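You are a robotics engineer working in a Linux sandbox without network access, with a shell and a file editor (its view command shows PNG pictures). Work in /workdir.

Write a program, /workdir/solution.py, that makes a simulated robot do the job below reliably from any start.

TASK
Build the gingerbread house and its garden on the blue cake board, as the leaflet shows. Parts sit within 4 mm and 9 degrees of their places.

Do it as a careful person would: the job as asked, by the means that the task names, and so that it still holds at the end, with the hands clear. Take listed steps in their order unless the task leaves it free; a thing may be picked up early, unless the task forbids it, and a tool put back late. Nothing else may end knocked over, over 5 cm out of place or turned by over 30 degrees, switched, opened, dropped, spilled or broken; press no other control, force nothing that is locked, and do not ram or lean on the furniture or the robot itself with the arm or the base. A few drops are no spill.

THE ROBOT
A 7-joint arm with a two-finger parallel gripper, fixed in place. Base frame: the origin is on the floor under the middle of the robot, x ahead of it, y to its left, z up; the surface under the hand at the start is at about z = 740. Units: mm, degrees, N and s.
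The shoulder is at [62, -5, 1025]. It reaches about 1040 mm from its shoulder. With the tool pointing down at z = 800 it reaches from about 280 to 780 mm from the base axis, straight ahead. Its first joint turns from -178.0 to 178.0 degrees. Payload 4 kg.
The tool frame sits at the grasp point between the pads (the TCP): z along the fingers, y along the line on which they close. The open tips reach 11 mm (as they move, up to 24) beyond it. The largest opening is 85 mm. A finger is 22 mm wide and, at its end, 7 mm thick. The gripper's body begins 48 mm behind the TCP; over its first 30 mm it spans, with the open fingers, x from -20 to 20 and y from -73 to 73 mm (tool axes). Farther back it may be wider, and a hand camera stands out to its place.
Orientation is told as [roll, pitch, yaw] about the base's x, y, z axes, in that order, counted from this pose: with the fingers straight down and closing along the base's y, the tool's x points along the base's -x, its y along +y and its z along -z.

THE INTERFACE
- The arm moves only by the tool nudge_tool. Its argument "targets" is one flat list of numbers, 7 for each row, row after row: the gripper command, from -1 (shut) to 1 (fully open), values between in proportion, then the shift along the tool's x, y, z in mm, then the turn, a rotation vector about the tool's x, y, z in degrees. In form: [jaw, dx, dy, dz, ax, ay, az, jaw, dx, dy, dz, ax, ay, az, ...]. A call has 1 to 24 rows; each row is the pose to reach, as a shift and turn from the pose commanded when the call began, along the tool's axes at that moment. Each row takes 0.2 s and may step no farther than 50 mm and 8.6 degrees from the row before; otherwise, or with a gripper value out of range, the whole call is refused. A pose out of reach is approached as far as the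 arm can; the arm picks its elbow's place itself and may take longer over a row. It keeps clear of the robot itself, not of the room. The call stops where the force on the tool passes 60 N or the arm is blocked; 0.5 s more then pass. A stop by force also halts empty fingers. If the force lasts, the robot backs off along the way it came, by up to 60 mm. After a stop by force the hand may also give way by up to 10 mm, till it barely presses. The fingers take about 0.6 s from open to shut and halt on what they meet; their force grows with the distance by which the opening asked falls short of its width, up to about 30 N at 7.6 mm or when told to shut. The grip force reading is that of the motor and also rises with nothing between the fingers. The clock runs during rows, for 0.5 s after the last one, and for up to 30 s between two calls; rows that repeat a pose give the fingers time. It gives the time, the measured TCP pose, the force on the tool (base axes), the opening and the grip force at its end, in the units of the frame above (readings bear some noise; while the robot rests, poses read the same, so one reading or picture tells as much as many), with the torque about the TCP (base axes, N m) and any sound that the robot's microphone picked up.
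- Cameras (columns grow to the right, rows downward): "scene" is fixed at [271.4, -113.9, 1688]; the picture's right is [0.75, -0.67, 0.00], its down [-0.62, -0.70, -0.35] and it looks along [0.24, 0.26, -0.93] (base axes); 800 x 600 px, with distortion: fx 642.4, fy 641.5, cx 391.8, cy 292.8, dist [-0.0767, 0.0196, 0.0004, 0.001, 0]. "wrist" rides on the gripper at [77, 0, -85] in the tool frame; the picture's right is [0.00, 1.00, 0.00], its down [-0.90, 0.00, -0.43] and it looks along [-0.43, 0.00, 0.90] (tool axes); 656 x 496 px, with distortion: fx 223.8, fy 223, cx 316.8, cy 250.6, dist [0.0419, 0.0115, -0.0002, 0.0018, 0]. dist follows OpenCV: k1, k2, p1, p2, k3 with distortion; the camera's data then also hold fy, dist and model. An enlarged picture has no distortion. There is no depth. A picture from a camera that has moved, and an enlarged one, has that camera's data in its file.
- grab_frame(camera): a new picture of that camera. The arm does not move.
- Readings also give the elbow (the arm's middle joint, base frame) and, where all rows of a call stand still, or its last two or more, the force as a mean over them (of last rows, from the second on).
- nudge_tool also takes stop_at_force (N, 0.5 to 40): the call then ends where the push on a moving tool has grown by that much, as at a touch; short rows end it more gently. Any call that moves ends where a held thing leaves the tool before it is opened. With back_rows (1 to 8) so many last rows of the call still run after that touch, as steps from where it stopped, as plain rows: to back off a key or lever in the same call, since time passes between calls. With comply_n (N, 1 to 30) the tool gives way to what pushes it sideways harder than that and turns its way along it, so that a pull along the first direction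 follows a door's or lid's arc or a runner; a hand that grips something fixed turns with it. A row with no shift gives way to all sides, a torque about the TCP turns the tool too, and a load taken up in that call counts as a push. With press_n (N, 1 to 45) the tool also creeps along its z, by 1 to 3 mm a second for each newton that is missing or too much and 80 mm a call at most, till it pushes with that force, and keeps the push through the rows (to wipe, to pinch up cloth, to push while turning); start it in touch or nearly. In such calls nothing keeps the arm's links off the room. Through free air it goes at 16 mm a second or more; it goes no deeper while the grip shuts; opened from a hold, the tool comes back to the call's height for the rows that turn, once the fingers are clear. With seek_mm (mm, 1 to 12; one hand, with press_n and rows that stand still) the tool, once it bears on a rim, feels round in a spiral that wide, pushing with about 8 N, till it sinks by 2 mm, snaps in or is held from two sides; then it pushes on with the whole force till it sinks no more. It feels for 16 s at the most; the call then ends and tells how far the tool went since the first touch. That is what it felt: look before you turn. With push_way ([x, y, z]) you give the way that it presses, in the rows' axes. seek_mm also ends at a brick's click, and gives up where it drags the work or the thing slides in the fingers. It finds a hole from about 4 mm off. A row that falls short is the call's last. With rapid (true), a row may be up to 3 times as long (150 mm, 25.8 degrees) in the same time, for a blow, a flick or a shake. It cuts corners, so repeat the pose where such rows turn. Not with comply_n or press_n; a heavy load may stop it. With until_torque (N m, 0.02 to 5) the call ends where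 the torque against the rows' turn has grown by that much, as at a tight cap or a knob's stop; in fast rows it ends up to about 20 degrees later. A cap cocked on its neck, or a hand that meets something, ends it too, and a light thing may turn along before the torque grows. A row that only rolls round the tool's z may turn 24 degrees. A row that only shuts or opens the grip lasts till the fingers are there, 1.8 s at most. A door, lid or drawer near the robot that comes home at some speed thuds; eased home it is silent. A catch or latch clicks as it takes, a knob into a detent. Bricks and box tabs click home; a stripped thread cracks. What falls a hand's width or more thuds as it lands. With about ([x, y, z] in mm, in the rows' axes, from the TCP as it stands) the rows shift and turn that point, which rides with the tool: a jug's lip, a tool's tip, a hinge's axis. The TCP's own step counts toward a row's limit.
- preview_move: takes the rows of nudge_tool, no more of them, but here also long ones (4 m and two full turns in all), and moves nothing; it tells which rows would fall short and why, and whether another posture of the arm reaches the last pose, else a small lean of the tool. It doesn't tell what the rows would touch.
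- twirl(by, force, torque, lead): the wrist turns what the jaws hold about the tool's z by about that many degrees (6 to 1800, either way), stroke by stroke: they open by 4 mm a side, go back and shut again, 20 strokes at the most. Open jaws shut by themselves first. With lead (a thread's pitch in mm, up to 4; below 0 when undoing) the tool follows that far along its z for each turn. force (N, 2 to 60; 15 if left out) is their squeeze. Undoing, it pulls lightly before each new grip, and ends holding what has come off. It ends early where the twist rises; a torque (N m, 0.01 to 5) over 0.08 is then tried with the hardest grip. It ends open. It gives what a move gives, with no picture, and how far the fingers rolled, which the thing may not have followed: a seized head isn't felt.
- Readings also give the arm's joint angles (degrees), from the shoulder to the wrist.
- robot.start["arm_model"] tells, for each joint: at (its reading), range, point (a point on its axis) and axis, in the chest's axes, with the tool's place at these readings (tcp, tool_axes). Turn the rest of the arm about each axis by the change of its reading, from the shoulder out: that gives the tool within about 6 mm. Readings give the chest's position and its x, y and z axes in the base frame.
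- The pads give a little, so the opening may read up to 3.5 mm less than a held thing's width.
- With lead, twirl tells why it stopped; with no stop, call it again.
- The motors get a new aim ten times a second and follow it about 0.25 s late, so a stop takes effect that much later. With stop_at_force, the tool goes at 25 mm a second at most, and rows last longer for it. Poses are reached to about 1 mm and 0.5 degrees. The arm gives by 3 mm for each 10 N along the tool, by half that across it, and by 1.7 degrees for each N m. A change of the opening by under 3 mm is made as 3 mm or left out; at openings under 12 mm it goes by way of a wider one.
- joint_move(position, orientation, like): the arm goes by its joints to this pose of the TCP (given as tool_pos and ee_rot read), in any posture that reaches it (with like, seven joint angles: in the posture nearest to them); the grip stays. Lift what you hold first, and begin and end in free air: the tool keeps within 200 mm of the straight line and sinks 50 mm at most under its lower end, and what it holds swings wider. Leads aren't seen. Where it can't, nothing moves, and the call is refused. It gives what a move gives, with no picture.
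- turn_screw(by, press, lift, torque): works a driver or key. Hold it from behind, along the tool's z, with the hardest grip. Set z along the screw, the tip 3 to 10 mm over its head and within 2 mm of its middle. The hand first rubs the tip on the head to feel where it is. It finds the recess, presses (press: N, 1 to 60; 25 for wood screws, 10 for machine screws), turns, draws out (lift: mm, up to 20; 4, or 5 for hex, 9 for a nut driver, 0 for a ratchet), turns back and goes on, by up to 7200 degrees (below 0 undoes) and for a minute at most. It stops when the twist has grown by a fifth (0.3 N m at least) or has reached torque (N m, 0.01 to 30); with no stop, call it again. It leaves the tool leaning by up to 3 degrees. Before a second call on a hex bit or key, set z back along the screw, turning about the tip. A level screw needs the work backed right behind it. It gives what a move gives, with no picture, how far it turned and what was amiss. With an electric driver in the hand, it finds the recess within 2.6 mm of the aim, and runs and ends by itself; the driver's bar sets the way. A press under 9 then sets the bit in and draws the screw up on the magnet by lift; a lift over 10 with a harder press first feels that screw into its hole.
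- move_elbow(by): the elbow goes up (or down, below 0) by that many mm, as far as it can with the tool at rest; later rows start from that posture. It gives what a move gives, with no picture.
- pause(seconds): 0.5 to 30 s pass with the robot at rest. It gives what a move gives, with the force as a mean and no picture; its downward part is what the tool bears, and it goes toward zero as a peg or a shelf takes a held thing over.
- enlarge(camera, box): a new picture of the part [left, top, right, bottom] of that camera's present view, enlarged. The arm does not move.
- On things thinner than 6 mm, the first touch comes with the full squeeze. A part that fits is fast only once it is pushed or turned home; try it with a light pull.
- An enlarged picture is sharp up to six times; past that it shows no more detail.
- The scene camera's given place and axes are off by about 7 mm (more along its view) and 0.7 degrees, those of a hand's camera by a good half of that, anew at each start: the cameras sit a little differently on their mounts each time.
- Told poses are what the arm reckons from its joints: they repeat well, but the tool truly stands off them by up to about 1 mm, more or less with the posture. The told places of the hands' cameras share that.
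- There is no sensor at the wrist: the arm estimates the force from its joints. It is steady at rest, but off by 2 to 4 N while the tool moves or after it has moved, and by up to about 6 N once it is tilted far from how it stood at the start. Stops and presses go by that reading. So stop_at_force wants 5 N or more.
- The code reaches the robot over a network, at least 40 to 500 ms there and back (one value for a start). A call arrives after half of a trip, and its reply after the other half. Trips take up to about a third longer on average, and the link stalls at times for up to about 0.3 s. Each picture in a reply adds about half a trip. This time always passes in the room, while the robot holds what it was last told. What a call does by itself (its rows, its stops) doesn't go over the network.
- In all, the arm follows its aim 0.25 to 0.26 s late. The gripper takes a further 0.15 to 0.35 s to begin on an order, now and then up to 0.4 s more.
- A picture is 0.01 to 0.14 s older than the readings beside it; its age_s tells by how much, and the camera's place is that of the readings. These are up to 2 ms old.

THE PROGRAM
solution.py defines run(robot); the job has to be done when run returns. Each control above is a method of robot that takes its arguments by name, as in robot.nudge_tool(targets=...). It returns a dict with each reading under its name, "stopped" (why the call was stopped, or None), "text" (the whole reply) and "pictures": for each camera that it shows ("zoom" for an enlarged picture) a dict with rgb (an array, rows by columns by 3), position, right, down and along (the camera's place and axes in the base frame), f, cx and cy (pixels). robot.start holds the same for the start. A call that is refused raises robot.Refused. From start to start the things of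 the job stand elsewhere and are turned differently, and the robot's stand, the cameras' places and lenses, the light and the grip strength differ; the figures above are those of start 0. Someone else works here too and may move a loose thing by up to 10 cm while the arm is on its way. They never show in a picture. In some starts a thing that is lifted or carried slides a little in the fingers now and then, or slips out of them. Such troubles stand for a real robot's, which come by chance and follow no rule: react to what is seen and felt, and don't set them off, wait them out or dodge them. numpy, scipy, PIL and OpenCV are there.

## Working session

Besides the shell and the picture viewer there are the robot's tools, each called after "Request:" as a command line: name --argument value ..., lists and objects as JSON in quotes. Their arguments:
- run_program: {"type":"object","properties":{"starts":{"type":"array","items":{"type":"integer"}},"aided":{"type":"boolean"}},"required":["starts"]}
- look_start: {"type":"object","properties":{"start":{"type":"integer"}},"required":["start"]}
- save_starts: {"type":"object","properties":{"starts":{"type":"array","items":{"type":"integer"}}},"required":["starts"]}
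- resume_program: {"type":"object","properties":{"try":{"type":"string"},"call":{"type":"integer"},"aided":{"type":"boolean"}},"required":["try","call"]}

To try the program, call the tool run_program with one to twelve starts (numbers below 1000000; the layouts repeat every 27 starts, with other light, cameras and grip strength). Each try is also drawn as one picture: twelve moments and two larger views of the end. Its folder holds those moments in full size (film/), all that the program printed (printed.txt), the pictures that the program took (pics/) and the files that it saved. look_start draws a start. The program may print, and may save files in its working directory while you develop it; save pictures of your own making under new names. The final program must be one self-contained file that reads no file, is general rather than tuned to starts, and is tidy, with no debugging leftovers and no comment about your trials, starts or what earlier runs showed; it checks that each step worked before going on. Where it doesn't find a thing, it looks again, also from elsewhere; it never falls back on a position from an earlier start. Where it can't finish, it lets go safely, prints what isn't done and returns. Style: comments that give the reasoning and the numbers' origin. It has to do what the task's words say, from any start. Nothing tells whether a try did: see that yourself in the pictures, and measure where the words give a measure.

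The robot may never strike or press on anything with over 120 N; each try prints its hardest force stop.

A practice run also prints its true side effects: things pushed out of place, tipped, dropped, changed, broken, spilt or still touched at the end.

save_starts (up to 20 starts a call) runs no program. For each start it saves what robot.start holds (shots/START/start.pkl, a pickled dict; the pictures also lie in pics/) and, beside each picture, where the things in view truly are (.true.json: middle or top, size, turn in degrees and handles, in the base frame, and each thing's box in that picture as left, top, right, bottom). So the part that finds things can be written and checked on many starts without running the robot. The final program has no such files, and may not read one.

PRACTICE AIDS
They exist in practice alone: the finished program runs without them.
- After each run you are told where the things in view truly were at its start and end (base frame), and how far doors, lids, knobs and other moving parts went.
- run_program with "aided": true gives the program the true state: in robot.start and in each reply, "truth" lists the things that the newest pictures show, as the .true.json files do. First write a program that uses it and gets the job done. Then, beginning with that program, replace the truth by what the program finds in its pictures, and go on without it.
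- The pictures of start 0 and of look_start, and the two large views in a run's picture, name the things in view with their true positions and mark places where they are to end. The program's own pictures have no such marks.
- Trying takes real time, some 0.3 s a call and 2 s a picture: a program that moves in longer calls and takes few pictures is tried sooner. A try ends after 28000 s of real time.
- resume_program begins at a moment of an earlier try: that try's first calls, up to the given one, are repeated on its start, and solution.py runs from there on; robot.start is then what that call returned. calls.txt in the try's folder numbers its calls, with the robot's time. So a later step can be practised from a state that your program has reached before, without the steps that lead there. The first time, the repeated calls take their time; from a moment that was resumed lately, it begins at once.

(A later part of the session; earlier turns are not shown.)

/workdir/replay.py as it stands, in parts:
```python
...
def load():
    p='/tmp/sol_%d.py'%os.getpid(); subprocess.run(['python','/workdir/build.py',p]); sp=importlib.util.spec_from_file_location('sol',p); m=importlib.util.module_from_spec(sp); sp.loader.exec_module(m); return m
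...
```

```bash
cd /workdir && cat src/h_planner.py src/i_builder.py
```

```text
from g_finder import *  # DEV

# ------------------------------------------------------------------ choosing how to hold a part

STANDOFF = pose((0, 0, -45))    # where the open hand waits, from the pose of a grip
STEEPEST = 67                   # beyond this tilt the wrist would come down on the table
REGRIP = 4                      # the cost of putting a part down for a new grip
AWKWARD = 20                    # the cost beyond which it may pay to move a neighbour first
DEAREST = 50                    # the cost beyond which a move isn't worth trying


def tightness(gap):
    """The cost of passing things by so many mm; poses are known to about one."""
    return np.where(gap > 1.2, ((5 - gap) / 2.5) ** 2, np.inf)


def lean(tools):
    return angle(tools[..., :3, 2], -Z)


class Move:
    """A grip, and where the part is to go with it: a pose in the frame of a base."""

    def __init__(self, cost, grip=None, base=None, place=None):
        self.cost, self.grip, self.base, self.place = cost, grip, base, place

    def __bool__(self):
        """A move without a grip stands for none at all, at the most that one may cost."""
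        return self.grip is not None


class Planner:
    """Weighs the grips that suit both ends of a move. Costs are plain numbers, about 1
    for each thing that is rather awkward, and infinite for what can't be done."""

    def __init__(self, bench):
        self.bench, self.arm = bench, bench.arm
        self.failures = collections.Counter()

    def effort(self, tools, lift):
        """What it costs the arm to work at these poses, stand off from them and lift."""
        chain, tilt = self.arm.chain, lean(tools)
        # The camera should look down on the work, not along the table.
        glance = angle(apply(tools, [(0, 0, 40)])[:, 0] - (tools @ self.arm.camera)[:, :3, 3], -Z)
        cost = (tilt / 50) ** 2 + ((tilt - 48).clip(0) / 7) ** 2 + ((glance - 35).clip(0) / 25) ** 2
        cost[tilt > STEEPEST] = np.inf
        left = np.isfinite(cost)
        if left.any():
            poses = np.concatenate([shifted(tools[left], lift * Z), tools[left], tools[left] @ STANDOFF])
            q, reached = chain.solve(poses, roll=168)
            bend, roll = np.degrees(q[:, 5:]).T
            # The arm is least exact when its elbow or its wrist is straight.
            strain = (1.5 + chain.stretch(poses) / 25).clip(0) ** 2 + (1.5 - np.abs(bend) / 12).clip(0) ** 2
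            # The last joint stops at 175 degrees, and how far it has to turn also depends on the elbow.
            strain += (roll / 150) ** 6 + ((np.abs(roll) - 145).clip(0) / 7) ** 2
            cost[left] += np.where(reached, strain, np.inf).reshape(3, -1).mean(0)
        return cost

    def crowding(self, part, T, grip):
        """What it costs to have the hand so near to things, with the part at T: open on its
        way in and out, and shut on its way up and down."""
        bench, tool = self.bench, T @ grip.T
        others = bench.around(part)
        opened = [tool @ shifted(np.eye(4), share * STANDOFF[:3, 3]) for share in (0, 0.2, 0.45, 0.7, 1)]
        opened += [shifted(opened[-1], height * Z) for height in (20, 45, 80)]
        shut = [shifted(tool, height * Z) for height in (0, 10, 25, 50, 80)]
        hand = apply(np.array(opened), hand_points(grip.wide)).reshape(-1, 3)
        gap = min(room(hand, others + [(part.solid, T)]),
                  room(apply(np.array(shut), hand_points(round(grip.width))).reshape(-1, 3), others))
        # Off the board and the holders, nothing is known of what lies about.
        low = hand[(hand[:, 2] < CLUTTER) & (np.linalg.norm(hand - T[:3, 3], axis=1) > 50)]
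        for slab in bench.slabs:
            low = low[~slab.under(low, 15)]
        return tightness(gap) + (CLUTTER - low[:, 2].min(initial=CLUTTER)) / 15

    def holds(self, part, T):
        """The ways to take a part that rests at T, best first: for each the least that it can
        cost, the grip, and a function that works out the full cost, which is slow."""
        ways = part.kind.grips
        ways = [g for g, tilt in zip(ways, lean(T @ np.array([g.T for g in ways]))) if tilt < STEEPEST]
        if not ways:
            return []
        # The finger tips alone rule out most grips in a tight spot. Shut, they may only touch the part.
        tools, own = T @ np.array([g.T for g in ways]), [(part.solid, T)]
        opened = apply(tools, [finger_tips(g.wide) for g in ways])
        shut = apply(np.array([g.T for g in ways]), [finger_tips(round(g.width)) for g in ways])
        tight = tightness(room(opened, self.bench.around(part) + own))
        tight[part.solid.distance(shut, 1).min(-1) < -1.2] = np.inf
        costs = np.array([g.cost + self.failures[part, g] for g in ways])
        best = np.argsort(costs + tight)[:500]
        costs[best] += self.effort(tools[best], 30)
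        found = [(costs[i] + tight[i], ways[i], lru_cache(lambda i=i: costs[i] + self.crowding(part, T, ways[i])))
                 for i in best if np.isfinite(costs[i] + tight[i])]
        return sorted(found, key=lambda hold: hold[0])

    def choose(self, part, holds, base, place, limit):
        """The cheapest move under a limit that takes a part to a place with one of the holds."""
        places = place @ part.kind.flips
        ends, best = base.T @ places, Move(limit)
        # Each term can only add to the cost, so the slow ones are left out where it is too high already.
        for least, grip, full in holds:
            if least >= best.cost - 0.1:
                break
            blind = grip.blind if base is self.bench.board else 0
            if lean(ends @ grip.T).min() < STEEPEST and least + blind < best.cost - 0.1 > full() + blind:
                costs = full() + blind + self.effort(ends @ grip.T, part.kind.stages[0] + 5)
                for j in np.argsort(costs):
                    if costs[j] < best.cost - 0.1:
                        option = Move(costs[j] + self.crowding(part, ends[j], grip), grip, base, places[j])
                        best = min(best, option, key=lambda move: move.cost)
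        return best

    def stopovers(self, part):
        """Free places to put a part down, as (base, place): the holders' slots for a plate, and
        the flat holder, if possible its middle, in any stance in which the part doesn't topple."""
        bench, kind = self.bench, part.kind

        def free(base, places):
            return [(base, S) for S in places if room(surface(part.solid, base.T @ S), bench.around(part, base)) > 4]

        found, skin = [], part.solid.skin(2)[0]
        stances = kind.stances[1:] if kind.flat else kind.stances
        for x in (10, 70, -45):
            if len(found) < 6:
                places = spun(part.solid.middle * [1, 1, 0], [x * X], 45, stances)
                found += free(bench.flat, [shifted(S, -apply(S, skin)[:, 2].min() * Z) for S in places])
        return free(bench.slotted, SLOTS) + free(bench.flat, FENCE_RESTS) + found if kind.flat else found

    def present_holds(self, part):
        return [(0.0, self.bench.grip, lambda: 0.0)] if self.bench.held else self.holds(part, part.T)

    def plan(self, part, limit=DEAREST):
        """The next move for a part: to its place if one grip can do that, or else to a
        stopover from which another grip can. Its cost is that of the whole way."""
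        board, holds = self.bench.board, self.present_holds(part)
        move = self.choose(part, holds, board, part.goal, limit)
        for base, place in self.stopovers(part) if move.cost > 2 * REGRIP else []:
            first = self.choose(part, holds, base, place, move.cost - REGRIP)
            if first:
                onward = self.holds(part, base.T @ place)
                second = self.choose(part, onward, board, part.goal, move.cost - REGRIP - first.cost)
                if second:
                    move = first
                    move.cost += REGRIP + second.cost
        move and log("plan", part.name, move.cost, move.base.name, "w", move.grip.width, "tilts", *[lean(T @ move.grip.T) for T in (part.T, move.base.T @ move.place)])  # DEV
        return move

    def aside(self, part, limit=DEAREST):
        """The easiest move that takes a part out of the way."""
        holds, move = self.present_holds(part), Move(limit)
        for base, place in self.stopovers(part):
            move = self.choose(part, holds, base, place, move.cost) or move
        return move

    def loose(self, part):
        """The other parts that aren't built in yet, nearest first."""
        bench = self.bench
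        parts = [p for p in bench.parts if p is not part and p.T is not None and not bench.in_place(p)]
        return sorted(parts, key=lambda p: apart(p.T, part.T)[0])

    def blocker(self, part):
        """A loose part that is where this one is to go, or None."""
        points = apply(self.bench.board.T @ part.goal, part.solid.skin(3)[0])
        return next((p for p in self.loose(part) if p.solid.distance(apply(inv(p.T), points), 5).min() < 1.5), None)

    def hindrance(self, part, cost):
        """A loose part nearby without which this one's move would cost much less, or None."""
        for other in self.loose(part)[:3] if cost > AWKWARD else []:
            T, other.T = other.T, None
            freed = self.plan(part, cost - 2 * REGRIP)
            other.T = T
            if freed and self.aside(other, cost - 2 * REGRIP):
                return other
        return None

    def entry(self, part, target):
        """The tool's poses along that way into the held part's place which suits the arm best."""
        bench, chain = self.bench, self.arm.chain

        def cost(tools):
            q, reached = chain.solve(tools, roll=170)
            hand = apply(tools, hand_points(round(bench.grip.width))).reshape(-1, 3)
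            return not reached.all(), -min(room(hand, bench.around()), 3), np.abs(q[:, 5:] - [1.2, 0]).max(0).sum()

        return min((target @ np.array(way) @ inv(bench.in_hand) for way in part.entries), key=cost, default=[])
from h_planner import *  # DEV

# ------------------------------------------------------------------ building

TOUCH = 8.0        # N; the force reading itself wanders by up to 4 N while the arm moves
HOLDING = 0.45     # N; empty fingers read 0.3 N at most, and a gentle grip may relax to under 1 N
TRIES = 16         # moves, setbacks and recoveries allowed for one part


class Builder:
    def __init__(self, robot):
        self.arm = Arm(robot)
        self.bench = Bench(self.arm)
        self.finder, self.planner = Finder(self.bench), Planner(self.bench)
        self.jolted = False       # the held part may have shifted in the fingers
        self.doubts = collections.Counter()
        self.checked = False      # nothing has been touched since the last look at everything

    def take(self, part, grip):
        """Check on a part from just before it, and pick it up."""
        arm, bench = self.arm, self.bench
        arm.asked = grip.wide
        bench.travel(part.T @ grip.T @ STANDOFF)
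        view = bench.look(bounds(part.solid, part.T, 15))
        seen = self.finder.confirm(part, view)
        log("take", true_off(part, part.T))  # DEV
        show("take " + part.name, [view], [(part.solid, part.T)])  # DEV
        if not seen:
            part.base = None
            raise Setback("it isn't where it was")
        tool = part.T @ grip.T
        bench.grip, part.base = grip, None
        self.jolted = self.checked = False
        arm.follow([tool @ STANDOFF @ pose(15 * Z), tool], 10, stop_at_force=TOUCH)
        if not arm.pinch(grip.width, grip.contact.steps, grip.contact.firm):
            raise Setback("the fingers didn't close on it")
        bench.held = part
        bench.gripped = bench.in_hand = inv(arm.T) @ part.T

    def target(self, part, move):
        """Where the part is to go. If it has to fit other parts, it follows them as they stand, 55 mm up."""
        place = move.place
        if move.base is self.bench.board and part.guides:
            offsets = [apply(inv(move.base.T) @ g.T, 55 * Z) - apply(g.goal, 55 * Z) for g in part.guides]
            place = shifted(place, np.mean(offsets, 0).clip(-2.5, 2.5) * part.follows)
        return move.base.T @ place

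    def aim(self, part, move, height):
        """The tool's pose that has the held part so high over its place."""
        return shifted(self.target(part, move), height * Z) @ inv(self.bench.in_hand)

    def sight(self, part, move):
        """Measure the held part and its place in one picture, so that the camera's errors cancel."""
        bench, finder = self.bench, self.finder
        place = move.base.T @ move.place
        view = bench.look(np.r_[bounds(part.solid, place, 25), bounds(part.solid, self.arm.T @ bench.in_hand)])
        seen = finder.check_hold(view)
        if self.arm.squeeze < HOLDING:
            raise Setback("it has slipped out of the fingers")
        # A part that can't be made out is taken anew, unless that has been tried before.
        if not seen and move.base is bench.board and self.doubts[part] < 2:
            show("put " + part.name, [view], [], bench)  # DEV
            self.doubts[part] += 1
            self.jolted = True
            raise Setback("it doesn't sit in the fingers as it did")
        if move.base is bench.board:
            if not finder.check_board(view, place):
                raise Setback("the board isn't where it was")
            for guide in part.guides:
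                finder.confirm(guide, view, (0.7, 0.25, 0.2, 0.25, 0.2, 0.25), 0.8)
        show("put " + part.name, [view], [(BOARD, bench.board.T)] + [(p.solid, p.T) for p in part.guides], bench)  # DEV

    def probe(self, part, move):
        """Put a lollipop's stick 5 mm into its socket, and see that it has gone in. One that
        stands on the rim pushes the head up through the fingers with too little force to be felt."""
        arm, bench = self.arm, self.bench
        arm.follow([self.aim(part, move, SOCKET_TOP - 5)], 6, stop_at_force=TOUCH)
        self.check_push()
        if (arm.T @ bench.in_hand - self.target(part, move))[2, 3] > SOCKET_TOP - 2:
            self.jolted = True
            raise Setback("it has missed its socket")

    def check_push(self):
        bench = self.bench
        view = bench.look(bounds(bench.held.solid, self.arm.T @ bench.in_hand, 15))
        self.finder.check_hold(view, pushed=True)
        show("push", [view], [], bench)  # DEV

    def put(self, part, move):
        """Bring the held part down on its place, looking on the way, and see how it stands there."""
        arm, bench = self.arm, self.bench
        high, low = part.kind.stages
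        bench.travel(self.aim(part, move, high))
        self.sight(part, move)
        heights = [high - 2, low]
        for _ in range(3):
            arm.follow([self.aim(part, move, h) for h in heights], 10, stop_at_force=TOUCH)
            self.sight(part, move)
            distance, turn = apart(arm.T @ bench.in_hand, shifted(self.target(part, move), low * Z))
            log("off by", distance, turn)  # DEV
            if distance < 2 and turn < 2:
                break
            heights = [low]
        path = [self.aim(part, move, low - 1)]
        if move.base is bench.board and part.kind.round:
            arm.follow(path, 6, stop_at_force=TOUCH)
            self.probe(part, move)
            path = []
        elif move.base is bench.board:
            path += list(self.planner.entry(part, self.target(part, move)))
        try:
            arm.follow([*path, self.aim(part, move, 0.3)], 6, stop_at_force=TOUCH)
        except Setback:
            # A touch this near to the seat is only the part arriving there.
            if apart(arm.T, self.aim(part, move, 0))[0] > 3:
                raise
        part.T = arm.T @ bench.in_hand
        log("seated", *part.kind.error(part.T, move.base.T @ move.place))  # DEV
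        self.let_go()
        self.finder.study(part, [bench.look(bounds(part.solid, part.T, 25))])
        log("left", *part.kind.error(part.T, move.base.T @ move.place), true_err(part, bench))  # DEV

    def let_go(self):
        arm, bench = self.arm, self.bench
        arm.jaw(bench.grip.wide)
        bench.held = bench.grip = None
        arm.follow([arm.aim @ STANDOFF], 15)

    def recover(self):
        """After a setback: get the hand clear, and see how things stand."""
        arm, bench = self.arm, self.bench
        if bench.held:
            # The arm stops where a part falls out. If it hasn't, the part was never lifted.
            last = arm.T @ bench.in_hand if arm.stopped else bench.held.T
            if arm.stopped:
                self.jolted = True
                self.check_push()
            arm.send([arm.aim])
            if arm.squeeze < HOLDING:
                bench.held.last, bench.held.T = last, None
                self.let_go()
        elif bench.grip:
            self.let_go()
        self.finder.take_stock()
        self.checked = not bench.held

    def locate(self, part):
        if part.T is None:
            self.finder.seek(part)
        if part.base is not part.holder:
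            self.finder.study(part)

    def carry(self, part, move):
        if not move:
            raise Setback(f"no grip can move the {part.name}")
        # A grip that has been tried is a little less welcome the next time.
        self.planner.failures[part, move.grip] += 1
        if not self.bench.held:
            self.take(part, move.grip)
        self.put(part, move)

    def advance(self, part):
        """Make the next move with a part that isn't known to be in its place."""
        bench, planner = self.bench, self.planner
        if not bench.held:
            self.locate(part)
        blocker = planner.blocker(part)
        if bench.held:
            # Put down, it can be measured well and be taken anew.
            due = part is self.undone()[0] and not (self.jolted or blocker)
            self.carry(part, due and planner.plan(part) or planner.aside(part))
        elif not bench.in_place(part):
            move = None if blocker else planner.plan(part)
            other = blocker or planner.hindrance(part, move.cost)
            if other is None:
                self.carry(part, move)
            else:
                self.locate(other)
                if not bench.in_place(other):
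                    self.carry(other, planner.aside(other))
        if bench.in_place(part):
            part.base = bench.board

    def undone(self):
        bench = self.bench
        return [p for p in bench.parts if p.base is not bench.board or not bench.in_place(p)]

    def survey(self):
        for attempt in range(3):
            try:
                return self.finder.survey()
            except Setback as trouble:
                log("SETBACK survey", trouble)  # DEV
                if attempt == 2:
                    raise
                print(f"looking again: {trouble}")

    def build(self):
        """Work through the leaflet's steps, always on the first part that isn't in its place.
        The job is done when a last look from above, with the hand clear, finds none."""
        self.survey()
        if MODE != "full": return {"survey": survey_only, "pinch": pinch_test}[MODE](self)  # DEV
        tries, shaken = collections.Counter(), False
        while self.undone() or not self.checked:
            part = self.bench.held or next(iter(self.undone()), None)
            tries[part] += 1
            if tries[part] > TRIES:
                raise Setback("too many setbacks")
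            try:
                if shaken or part is None:
                    self.recover()
                    shaken = False
                else:
                    self.advance(part)
            except Setback as trouble:
                print(f"{part.name if part else 'last look'}: {trouble}")
                log("SETBACK", part and part.name, trouble)  # DEV
                shaken = True

    def give_up(self):
        """Put down what is in the hand, if need be just where it is, and move the hand up."""
        arm, bench = self.arm, self.bench
        if bench.held:
            with contextlib.suppress(Setback):
                self.carry(bench.held, self.planner.aside(bench.held))
        if bench.held:
            lowest = apply(arm.T, bench.moving_points())[:, 2].min()
            with contextlib.suppress(Setback):
                arm.follow([shifted(arm.aim, (TABLE_TOP - lowest) * Z)], 6, stop_at_force=TOUCH)
        with contextlib.suppress(Setback):
            if bench.grip:
                self.let_go()
            arm.follow([arm.chain.drawn_in(shifted(arm.aim, 80 * Z))])


def run(robot):
    robot = Tape(robot) if type(robot).__name__ not in ("Replay", "Fake") else robot  # DEV
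    builder = Builder(robot)
    _state["builder"], _state["bench"] = builder, builder.bench  # DEV
    try:
        builder.build()
        print("All parts are in their places.")
    except Setback as trouble:
        builder.give_up()
        print(f"Stopped: {trouble}. Not in place: {', '.join(p.name for p in builder.undone())}.")
```

```bash
cd /workdir && grep -n "LEAFLET" src/b_models.py; sed -n 92,135p src/g_finder.py; python - <<'E'
import glob,json,pickle,numpy as np
rows={}
for f in glob.glob('runs/*/tape.txt'):
    try:
        s=json.loads(open(f).readline())
        n=int(f.split('start')[1].split('/')[0])
        rows[n]=(s['tool_pos'],s['ee_rot'],s['joint angles'])
    except Exception as e: pass
for f in glob.glob('shots/*/start.pkl'):
    s=pickle.load(open(f,'rb')); rows[int(f.split('/')[1])]=(s['tool_pos'],s['ee_rot'],s['joint angles'])
for n in sorted(rows,key=lambda n:(n%27,n)):
    p,r,q=rows[n]; print(n%27,n,np.round(p).astype(int).tolist(),'r%.0f b%.0f'%(np.hypot(*p[:2]),np.degrees(np.arctan2(p[1],p[0]))),np.round(r).astype(int).tolist(),np.round(q).astype(int).tolist())
E
```

```text
122:LEAFLET = Solid([Shape([(-3, 0), (195, 0), (140, 272), (130, 272)], 218, None, pose(z=90))])
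            yield apply(pose(z=bearing), 550 * X)
            yield blue_patch(self.arm.call("grab_frame", camera="scene")["pictures"]["scene"])

    def find_board(self, views, centre, reach, mount=None):
        """Find the board by its outline first, as the rails are too much alike to be matched
        from far off; then they tell which way round it lies. mount is as for fit()."""
        clues = Clues(views)
        places = clues.spots("blue", grid(centre, reach, 15, [BOARD_TOP]), 50, 120)
        slabs = clues.hunt(RIMMED_BOARD, spun(0 * Z, places, 10), (10, 10, 0, 0, 0, 5), keep=1, count=400)
        fits = [fit(SLAB, T @ pose(z=turn), views, ON_TABLE, reach=20, mount=mount) for T in slabs for turn in (0, 90)]
        slab = max(fits, key=merit, default=Fit(None))
        log("slab", slab)  # DEV
        if slab.quality < GOOD:
            return False
        self.remount(slab.mount, views)
        found = best_fit(BOARD, [slab.T, slab.T @ pose(z=180)], views, ON_TABLE, reaches=[4])
        log("board", found, untwist(slab.mount))  # DEV
        self.bench.move(self.bench.board, levelled(found.T, BOARD_TOP))
        return True

    def remount(self, correction, views):
        self.arm.mount = self.arm.mount @ correction
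        for view in views:
            view.T = view.T @ correction

    def packed(self, holder):
        """The parts that are still on a holder, as one solid in the holder's frame. The
        small ones are left out, as they may have been knocked off."""
        parts = [p for p in self.bench.parts if p.base is holder and p.solid.radius > 36]
        return joined([(p.solid, p.rest) for p in parts]) if parts else None

    def survey(self):
        """Find everything, and learn how the hand camera sits on its mount."""
        bench, arm = self.bench, self.arm
        for thing in bench.things:
            thing.T = None
        arm.jaw(85)
        for spot in self.spots_to_try():
            if spot is not None:
                views = self.overview(spot)
                for view in views:
                    view.wobble = 2.0       # the camera's mount isn't known yet
                # The table fills most of these pictures.
                self.balance(views, np.concatenate([v.chroma()[::8, ::8].reshape(-1, 2) for v in views]), WOOD_CHROMA)
0 0 [478, 258, 1023] r543 b28 [0, 0, 0] [22, 27, -16, 76, 7, 77, 142]
0 27 [416, 196, 1045] r460 b25 [0, 0, 0] [2, 18, -37, 90, 11, 76, 141]
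0 81 [454, 74, 1077] r460 b9 [0, 0, 0] [-34, 24, -66, 85, 22, 85, 148]
0 108 [460, -14, 1072] r460 b-2 [0, 0, 0] [125, -42, 81, 89, 42, 97, 139]
1 1 [255, 359, 1075] r441 b55 [0, 0, 0] [60, 14, -1, 85, 0, 81, 118]
1 28 [338, 312, 1086] r460 b43 [0, 0, 0] [46, 15, -3, 82, 1, 83, 131]
1 55 [-164, 430, 991] r460 b111 [0, 0, 0] [95, 31, -37, 82, 19, 74, 47]
1 109 [257, 381, 1084] r460 b56 [0, 0, 0] [60, 16, -3, 80, 1, 84, 117]
2 2 [428, 168, 1030] r460 b21 [0, 0, 0] [-3, 18, -37, 92, 11, 74, 144]
2 29 [451, 166, 1047] r481 b20 [0, 0, 0] [-10, 23, -49, 86, 18, 79, 140]
3 3 [513, 180, 1003] r543 b19 [0, 0, 0] [-1, 31, -38, 79, 19, 76, 142]
3 30 [14, 376, 1075] r376 b88 [0, 0, 0] [97, 10, 0, 91, 0, 80, 83]
4 4 [304, 373, 1003] r481 b51 [0, 0, 0] [54, 21, -4, 89, 1, 70, 122]
4 31 [516, -34, 1010] r517 b-4 [0, 0, 0] [22, 25, 40, 87, -16, 74, -160]
4 58 [160, 431, 1018] r460 b70 [0, 0, 0] [74, 20, -3, 88, 1, 73, 102]
4 112 [294, 354, 1021] r460 b50 [0, 0, 0] [56, 17, -1, 91, 0, 72, 123]
5 5 [-77, 460, 996] r467 b99 [0, 0, 0] [95, 27, -18, 82, 8, 72, 66]
5 32 [67, 431, 1017] r436 b81 [0, 0, 0] [88, 18, -2, 90, 0, 72, 91]
5 113 [-32, 375, 1081] r377 b95 [0, 0, 0] [85, 12, -24, 88, 5, 81, 71]
6 6 [450, -93, 1041] r460 b-12 [0, 0, 0] [20, 16, 43, 93, -11, 76, -154]
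6 33 [541, -54, 989] r544 b-6 [0, 0, 0] [20, 30, 43, 84, -21, 74, -155]
6 60 [430, 231, 1059] r489 b28 [0, 0, 0] [12, 20, -28, 82, 10, 80, 139]
7 7 [473, 267, 1007] r543 b29 [0, 0, 0] [22, 28, -18, 78, 8, 75, 140]
7 34 [392, 182, 1078] r432 b25 [0, 0, 0] [-4, 13, -40, 89, 8, 81, 143]
8 8 [456, -62, 1058] r460 b-8 [0, 0, 0] [118, -45, 80, 91, 44, 96, 143]
8 35 [455, 83, 1089] r463 b10 [0, 0, 0] [-35, 29, -76, 82, 28, 90, 140]
8 62 [158, 427, 1080] r455 b70 [0, 0, 0] [77, 17, 1, 80, 0, 83, 103]
8 116 [385, 252, 1074] r460 b33 [0, 0, 0] [24, 15, -18, 85, 5, 81, 138]
9 9 [308, 294, 986] r426 b44 [0, 0, 0] [44, 14, -6, 102, 2, 64, 128]
9 36 [486, 244, 1014] r543 b27 [0, 0, 0] [14, 29, -26, 78, 12, 76, 140]
9 63 [-96, 364, 1067] r376 b105 [0, 0, 0] [72, 20, -57, 88, 17, 82, 50]
10 10 [-39, 458, 1045] r460 b95 [0, 0, 0] [94, 23, -12, 78, 5, 79, 74]
10 37 [276, 336, 997] r435 b51 [0, 0, 0] [54, 15, -3, 98, 1, 67, 122]
10 64 [230, 398, 1061] r460 b60 [0, 0, 0] [66, 17, -1, 83, 0, 80, 113]
11 11 [441, 277, 1059] r521 b32 [0, 0, 0] [27, 23, -14, 76, 5, 82, 140]
11 38 [235, 396, 1002] r460 b59 [0, 0, 0] [62, 19, -6, 91, 2, 69, 112]
11 92 [228, 399, 1031] r460 b60 [0, 0, 0] [67, 18, 0, 88, 0, 74, 113]
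12 12 [543, -19, 1000] r544 b-2 [0, 0, 0] [24, 30, 44, 83, -20, 76, -160]
12 39 [294, 354, 1086] r460 b50 [0, 0, 0] [56, 15, -1, 81, 0, 84, 123]
12 66 [460, 6, 1030] r460 b1 [0, 0, 0] [-47, 48, -98, 92, 48, 95, 130]
13 13 [452, -80, 1042] r459 b-10 [0, 0, 0] [14, 14, 34, 93, -8, 75, -160]
13 40 [450, 309, 1050] r546 b34 [0, 0, 0] [34, 26, -7, 72, 3, 82, 139]
13 67 [484, 246, 1025] r543 b27 [0, 0, 0] [14, 28, -27, 76, 13, 78, 140]
14 14 [455, 65, 1068] r459 b8 [0, 0, 0] [-34, 24, -64, 87, 21, 83, 149]
14 41 [539, 64, 987] r543 b7 [0, 0, 0] [-23, 37, -54, 82, 30, 77, 148]
14 68 [344, 305, 1007] r460 b42 [0, 0, 0] [45, 17, -3, 94, 1, 69, 132]
15 15 [332, 318, 1075] r460 b44 [0, 0, 0] [49, 15, 0, 84, 0, 81, 131]
15 42 [378, 301, 1079] r484 b39 [0, 0, 0] [42, 18, -2, 80, 1, 83, 136]
15 69 [-114, 445, 1008] r460 b104 [0, 0, 0] [94, 28, -27, 81, 13, 75, 58]
16 16 [420, -187, 1073] r460 b-24 [0, 0, 0] [-3, 14, 33, 87, -8, 81, -144]
16 43 [490, 152, 1051] r513 b17 [0, 0, 0] [-10, 27, -47, 79, 20, 82, 143]
16 97 [482, -249, 1032] r543 b-27 [0, 0, 0] [-9, 28, 35, 77, -16, 80, -136]
17 17 [-95, 364, 1034] r376 b105 [0, 0, 0] [77, 19, -48, 93, 15, 75, 52]
17 44 [448, 176, 1055] r482 b21 [0, 0, 0] [-8, 22, -47, 84, 16, 80, 140]
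17 71 [-138, 439, 1002] r460 b107 [0, 0, 0] [93, 29, -34, 81, 16, 75, 52]
17 98 [301, 358, 1038] r468 b50 [0, 0, 0] [54, 18, -2, 87, 1, 76, 124]
18 18 [292, 355, 1075] r460 b50 [0, 0, 0] [56, 16, -1, 83, 0, 82, 123]
18 45 [228, 396, 1062] r456 b60 [0, 0, 0] [66, 17, -1, 84, 0, 80, 113]
18 99 [440, -24, 1068] r441 b-3 [0, 0, 0] [120, -40, 80, 93, 40, 94, 141]
19 19 [452, -86, 1076] r460 b-11 [0, 0, 0] [2, 12, 19, 87, -4, 81, -163]
19 46 [518, -163, 1001] r544 b-17 [0, 0, 0] [5, 29, 40, 82, -19, 76, -144]
19 100 [457, -56, 1058] r461 b-7 [0, 0, 0] [119, -44, 80, 91, 44, 96, 143]
20 20 [496, 141, 996] r515 b16 [0, 0, 0] [-14, 31, -51, 86, 25, 74, 140]
20 47 [389, 266, 1015] r471 b34 [0, 0, 0] [28, 18, -15, 91, 5, 71, 136]
20 74 [290, 358, 1000] r460 b51 [0, 0, 0] [57, 18, -1, 93, 0, 69, 123]
20 101 [265, 376, 1048] r460 b55 [0, 0, 0] [61, 17, 0, 86, 0, 77, 119]
21 21 [161, 430, 1045] r459 b70 [0, 0, 0] [73, 19, -5, 84, 2, 77, 102]
21 102 [338, 312, 1022] r460 b43 [0, 0, 0] [46, 16, -3, 92, 1, 72, 131]
22 22 [456, -60, 1077] r460 b-8 [0, 0, 0] [119, -44, 79, 88, 43, 99, 144]
22 49 [261, 379, 1004] r460 b55 [0, 0, 0] [61, 19, -1, 92, 0, 70, 118]
23 23 [482, 252, 1041] r544 b28 [0, 0, 0] [19, 27, -20, 74, 9, 81, 142]
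23 50 [508, -120, 1053] r521 b-13 [0, 0, 0] [14, 25, 45, 80, -17, 83, -149]
23 104 [272, 371, 1033] r460 b54 [0, 0, 0] [58, 17, -2, 88, 1, 74, 119]
24 24 [140, 438, 1008] r460 b72 [0, 0, 0] [80, 20, 0, 88, 0, 71, 100]
24 51 [475, 264, 1054] r543 b29 [0, 0, 0] [22, 26, -18, 72, 8, 83, 142]
24 78 [26, 459, 1006] r460 b87 [0, 0, 0] [93, 23, -1, 85, 0, 72, 86]
25 25 [295, 352, 1042] r460 b50 [0, 0, 0] [55, 16, -1, 88, 0, 76, 124]
25 106 [232, 397, 1083] r460 b60 [0, 0, 0] [68, 16, 3, 80, -1, 84, 114]
26 26 [422, 116, 1087] r438 b15 [0, 0, 0] [-25, 16, -57, 87, 14, 84, 148]
26 107 [542, -44, 1012] r544 b-5 [0, 0, 0] [21, 29, 43, 81, -20, 78, -157]
```

```bash
cd /workdir && grep -v "   arm" runs/040_start108/log.txt | grep -n -i "lollipop\|setback" | cut -c1-220; grep -l "out of reach" runs/0[34]*/tape.txt; grep -ho '"out of reach, approached as far as the arm can": "[^"]*"' runs/0[234]*/tape.txt | sed 's/row [0-9]*//g; s/short by.*//' | sort | uniq -c
```

```text
20:[69/25] confirm red lollipop q0.01/0.00 s0.01 n347 at [ 598.9 -114.7  807. ] ypr [-0.1  0.3 -0.1]
21:[69/25] confirm yellow lollipop q0.80/0.66 s0.39 n308 at [602.1 -24.3 806.9] ypr [0.  4.4 2.4]
38:[69/38] search red lollipop q1.00/0.99 s0.79 n466 at [ 578.1 -116.5  761.4] ypr [-109.5   80.1   -5.2] true-est [-0.5 -1.8  0.4] tilt 80/80 yaw -14.0/-109
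210:[418/80] study red lollipop q0.90/0.74 s0.61 n223 at [ 579.9 -116.9  762. ] ypr [ 75.8 -80.3   1.6] true-est [-1.   1.  -0.3] tilt 80/80 yaw -14.0/76
211:[418/87] plan red lollipop 10.42 board w 20.20 tilts 37.25 55.00
212:[434/87] confirm red lollipop q0.89/0.54 s0.66 n118 at [ 579.3 -116.9  761.4] ypr [ 77.4 -80.1  -0.6]
220:[455/88] SETBACK red lollipop the arm was stopped: stopped in row 5: the force on the tool changed by as much as was asked; the commanded pose now lies on the row's line, as far along as the tool got
234:[466/92] confirm yellow lollipop q0.77/0.54 s0.39 n183 at [602.7 -26.9 806.7] ypr [-0.3  3.9  5.3]
242:[482/93] MOVED red lollipop [459.0, -85.0, 757.0] 134.00 80 pic 77
243:[485/94] study red lollipop q0.84/0.80 s0.46 n230 at [476.3 -69.1 761.2] ypr [-134.4  -80.6   -0.2] true-est [-0.4 -1.2 -0.5] tilt 80/81 yaw 134.0/-134
245:[489/95] study red lollipop q0.93/0.74 s0.54 n232 at [476.9 -69.3 761.7] ypr [-134.5  -80.    -0.3] true-est [-0.5 -1.6 -0.8] tilt 80/80 yaw 134.0/-134
246:[489/97] plan red lollipop 7.41 board w 22.60 tilts 24.96 55.00
247:[495/97] confirm red lollipop q0.88/0.36 s0.62 n92 at [476.6 -69.  761.6] ypr [-134.8  -80.2    0. ]
260:[521/99] MOVED red lollipop [467.0, 180.0, 788.0] 28.00 3 pic 86
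263:[528/100] study red lollipop q0.95/0.92 s0.68 n160 at [467.1 181.6 811.7] ypr [139.    3.    0.5] true-est [ 0.3  1.1 -0.3] tilt 3/3 yaw 28.0/139
265:[528/101] plan yellow lollipop 0.02 board w 22 tilts 6.53 0.00
266:[534/101] confirm yellow lollipop q0.93/0.88 s0.52 n79 at [602.8 -26.6 806.7] ypr [-0.3  4.1  4.6]
276:[553/103] MOVED yellow lollipop [475.0, 131.0, 788.0] -100.00 6 pic 92
279:[555/104] study yellow lollipop q0.92/0.87 s0.61 n138 at [478.1 131.7 811.5] ypr [-10.6   5.2  -2.3] true-est [-0.8 -0.3 -0.3] tilt 6/6 yaw -100.0/-11
337:[676/114] confirm red lollipop q0.92/0.87 s0.66 n211 at [467.8 180.8 811.5] ypr [-50.1  -3.8   0.5]
338:[676/114] confirm yellow lollipop q0.58/0.03 s0.36 n230 at [478.7 130.5 811.2] ypr [-167.2   -7.    -1.6]
runs/030_start11/tape.txt
runs/030_start2/tape.txt
runs/030_start6/tape.txt
runs/031_start11/tape.txt
runs/031_start44/tape.txt
runs/032_start33/tape.txt
runs/032_start38/tape.txt
runs/032_start43/tape.txt
runs/032_start46/tape.txt
runs/032_start50/tape.txt
runs/033_start58/tape.txt
runs/033_start60/tape.txt
runs/033_start68/tape.txt
runs/033_start71/tape.txt
runs/033_start74/tape.txt
runs/034_start58/tape.txt
runs/034_start71/tape.txt
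runs/035_start101/tape.txt
runs/035_start55/tape.txt
runs/035_start62/tape.txt
runs/035_start78/tape.txt
runs/035_start98/tape.txt
runs/036_start63/tape.txt
runs/036_start64/tape.txt
runs/036_start66/tape.txt
runs/036_start67/tape.txt
runs/037_start100/tape.txt
runs/037_start104/tape.txt
runs/037_start69/tape.txt
runs/037_start92/tape.txt
runs/037_start97/tape.txt
runs/038_start17/tape.txt
runs/038_start5/tape.txt
runs/038_start69/tape.txt
runs/038_start71/tape.txt
runs/039_start102/tape.txt
runs/039_start106/tape.txt
runs/039_start107/tape.txt
runs/039_start81/tape.txt
runs/039_start99/tape.txt
runs/040_start108/tape.txt
runs/040_start109/tape.txt
runs/040_start112/tape.txt
runs/040_start113/tape.txt
runs/040_start116/tape.txt
      2 "out of reach, approached as far as the arm can": " (: joint 1, 6 at its end (1 is at the shoulder); 
      6 "out of reach, approached as far as the arm can": " (: joint 4, 6 at its end (1 is at the shoulder); 
      1 "out of reach, approached as far as the arm can": " (: joint 6 at its end (1 is at the shoulder); 
      6 "out of reach, approached as far as the arm can": " (: the arm would meet the robot's body; 
    471 "out of reach, approached as far as the arm can": ""
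```

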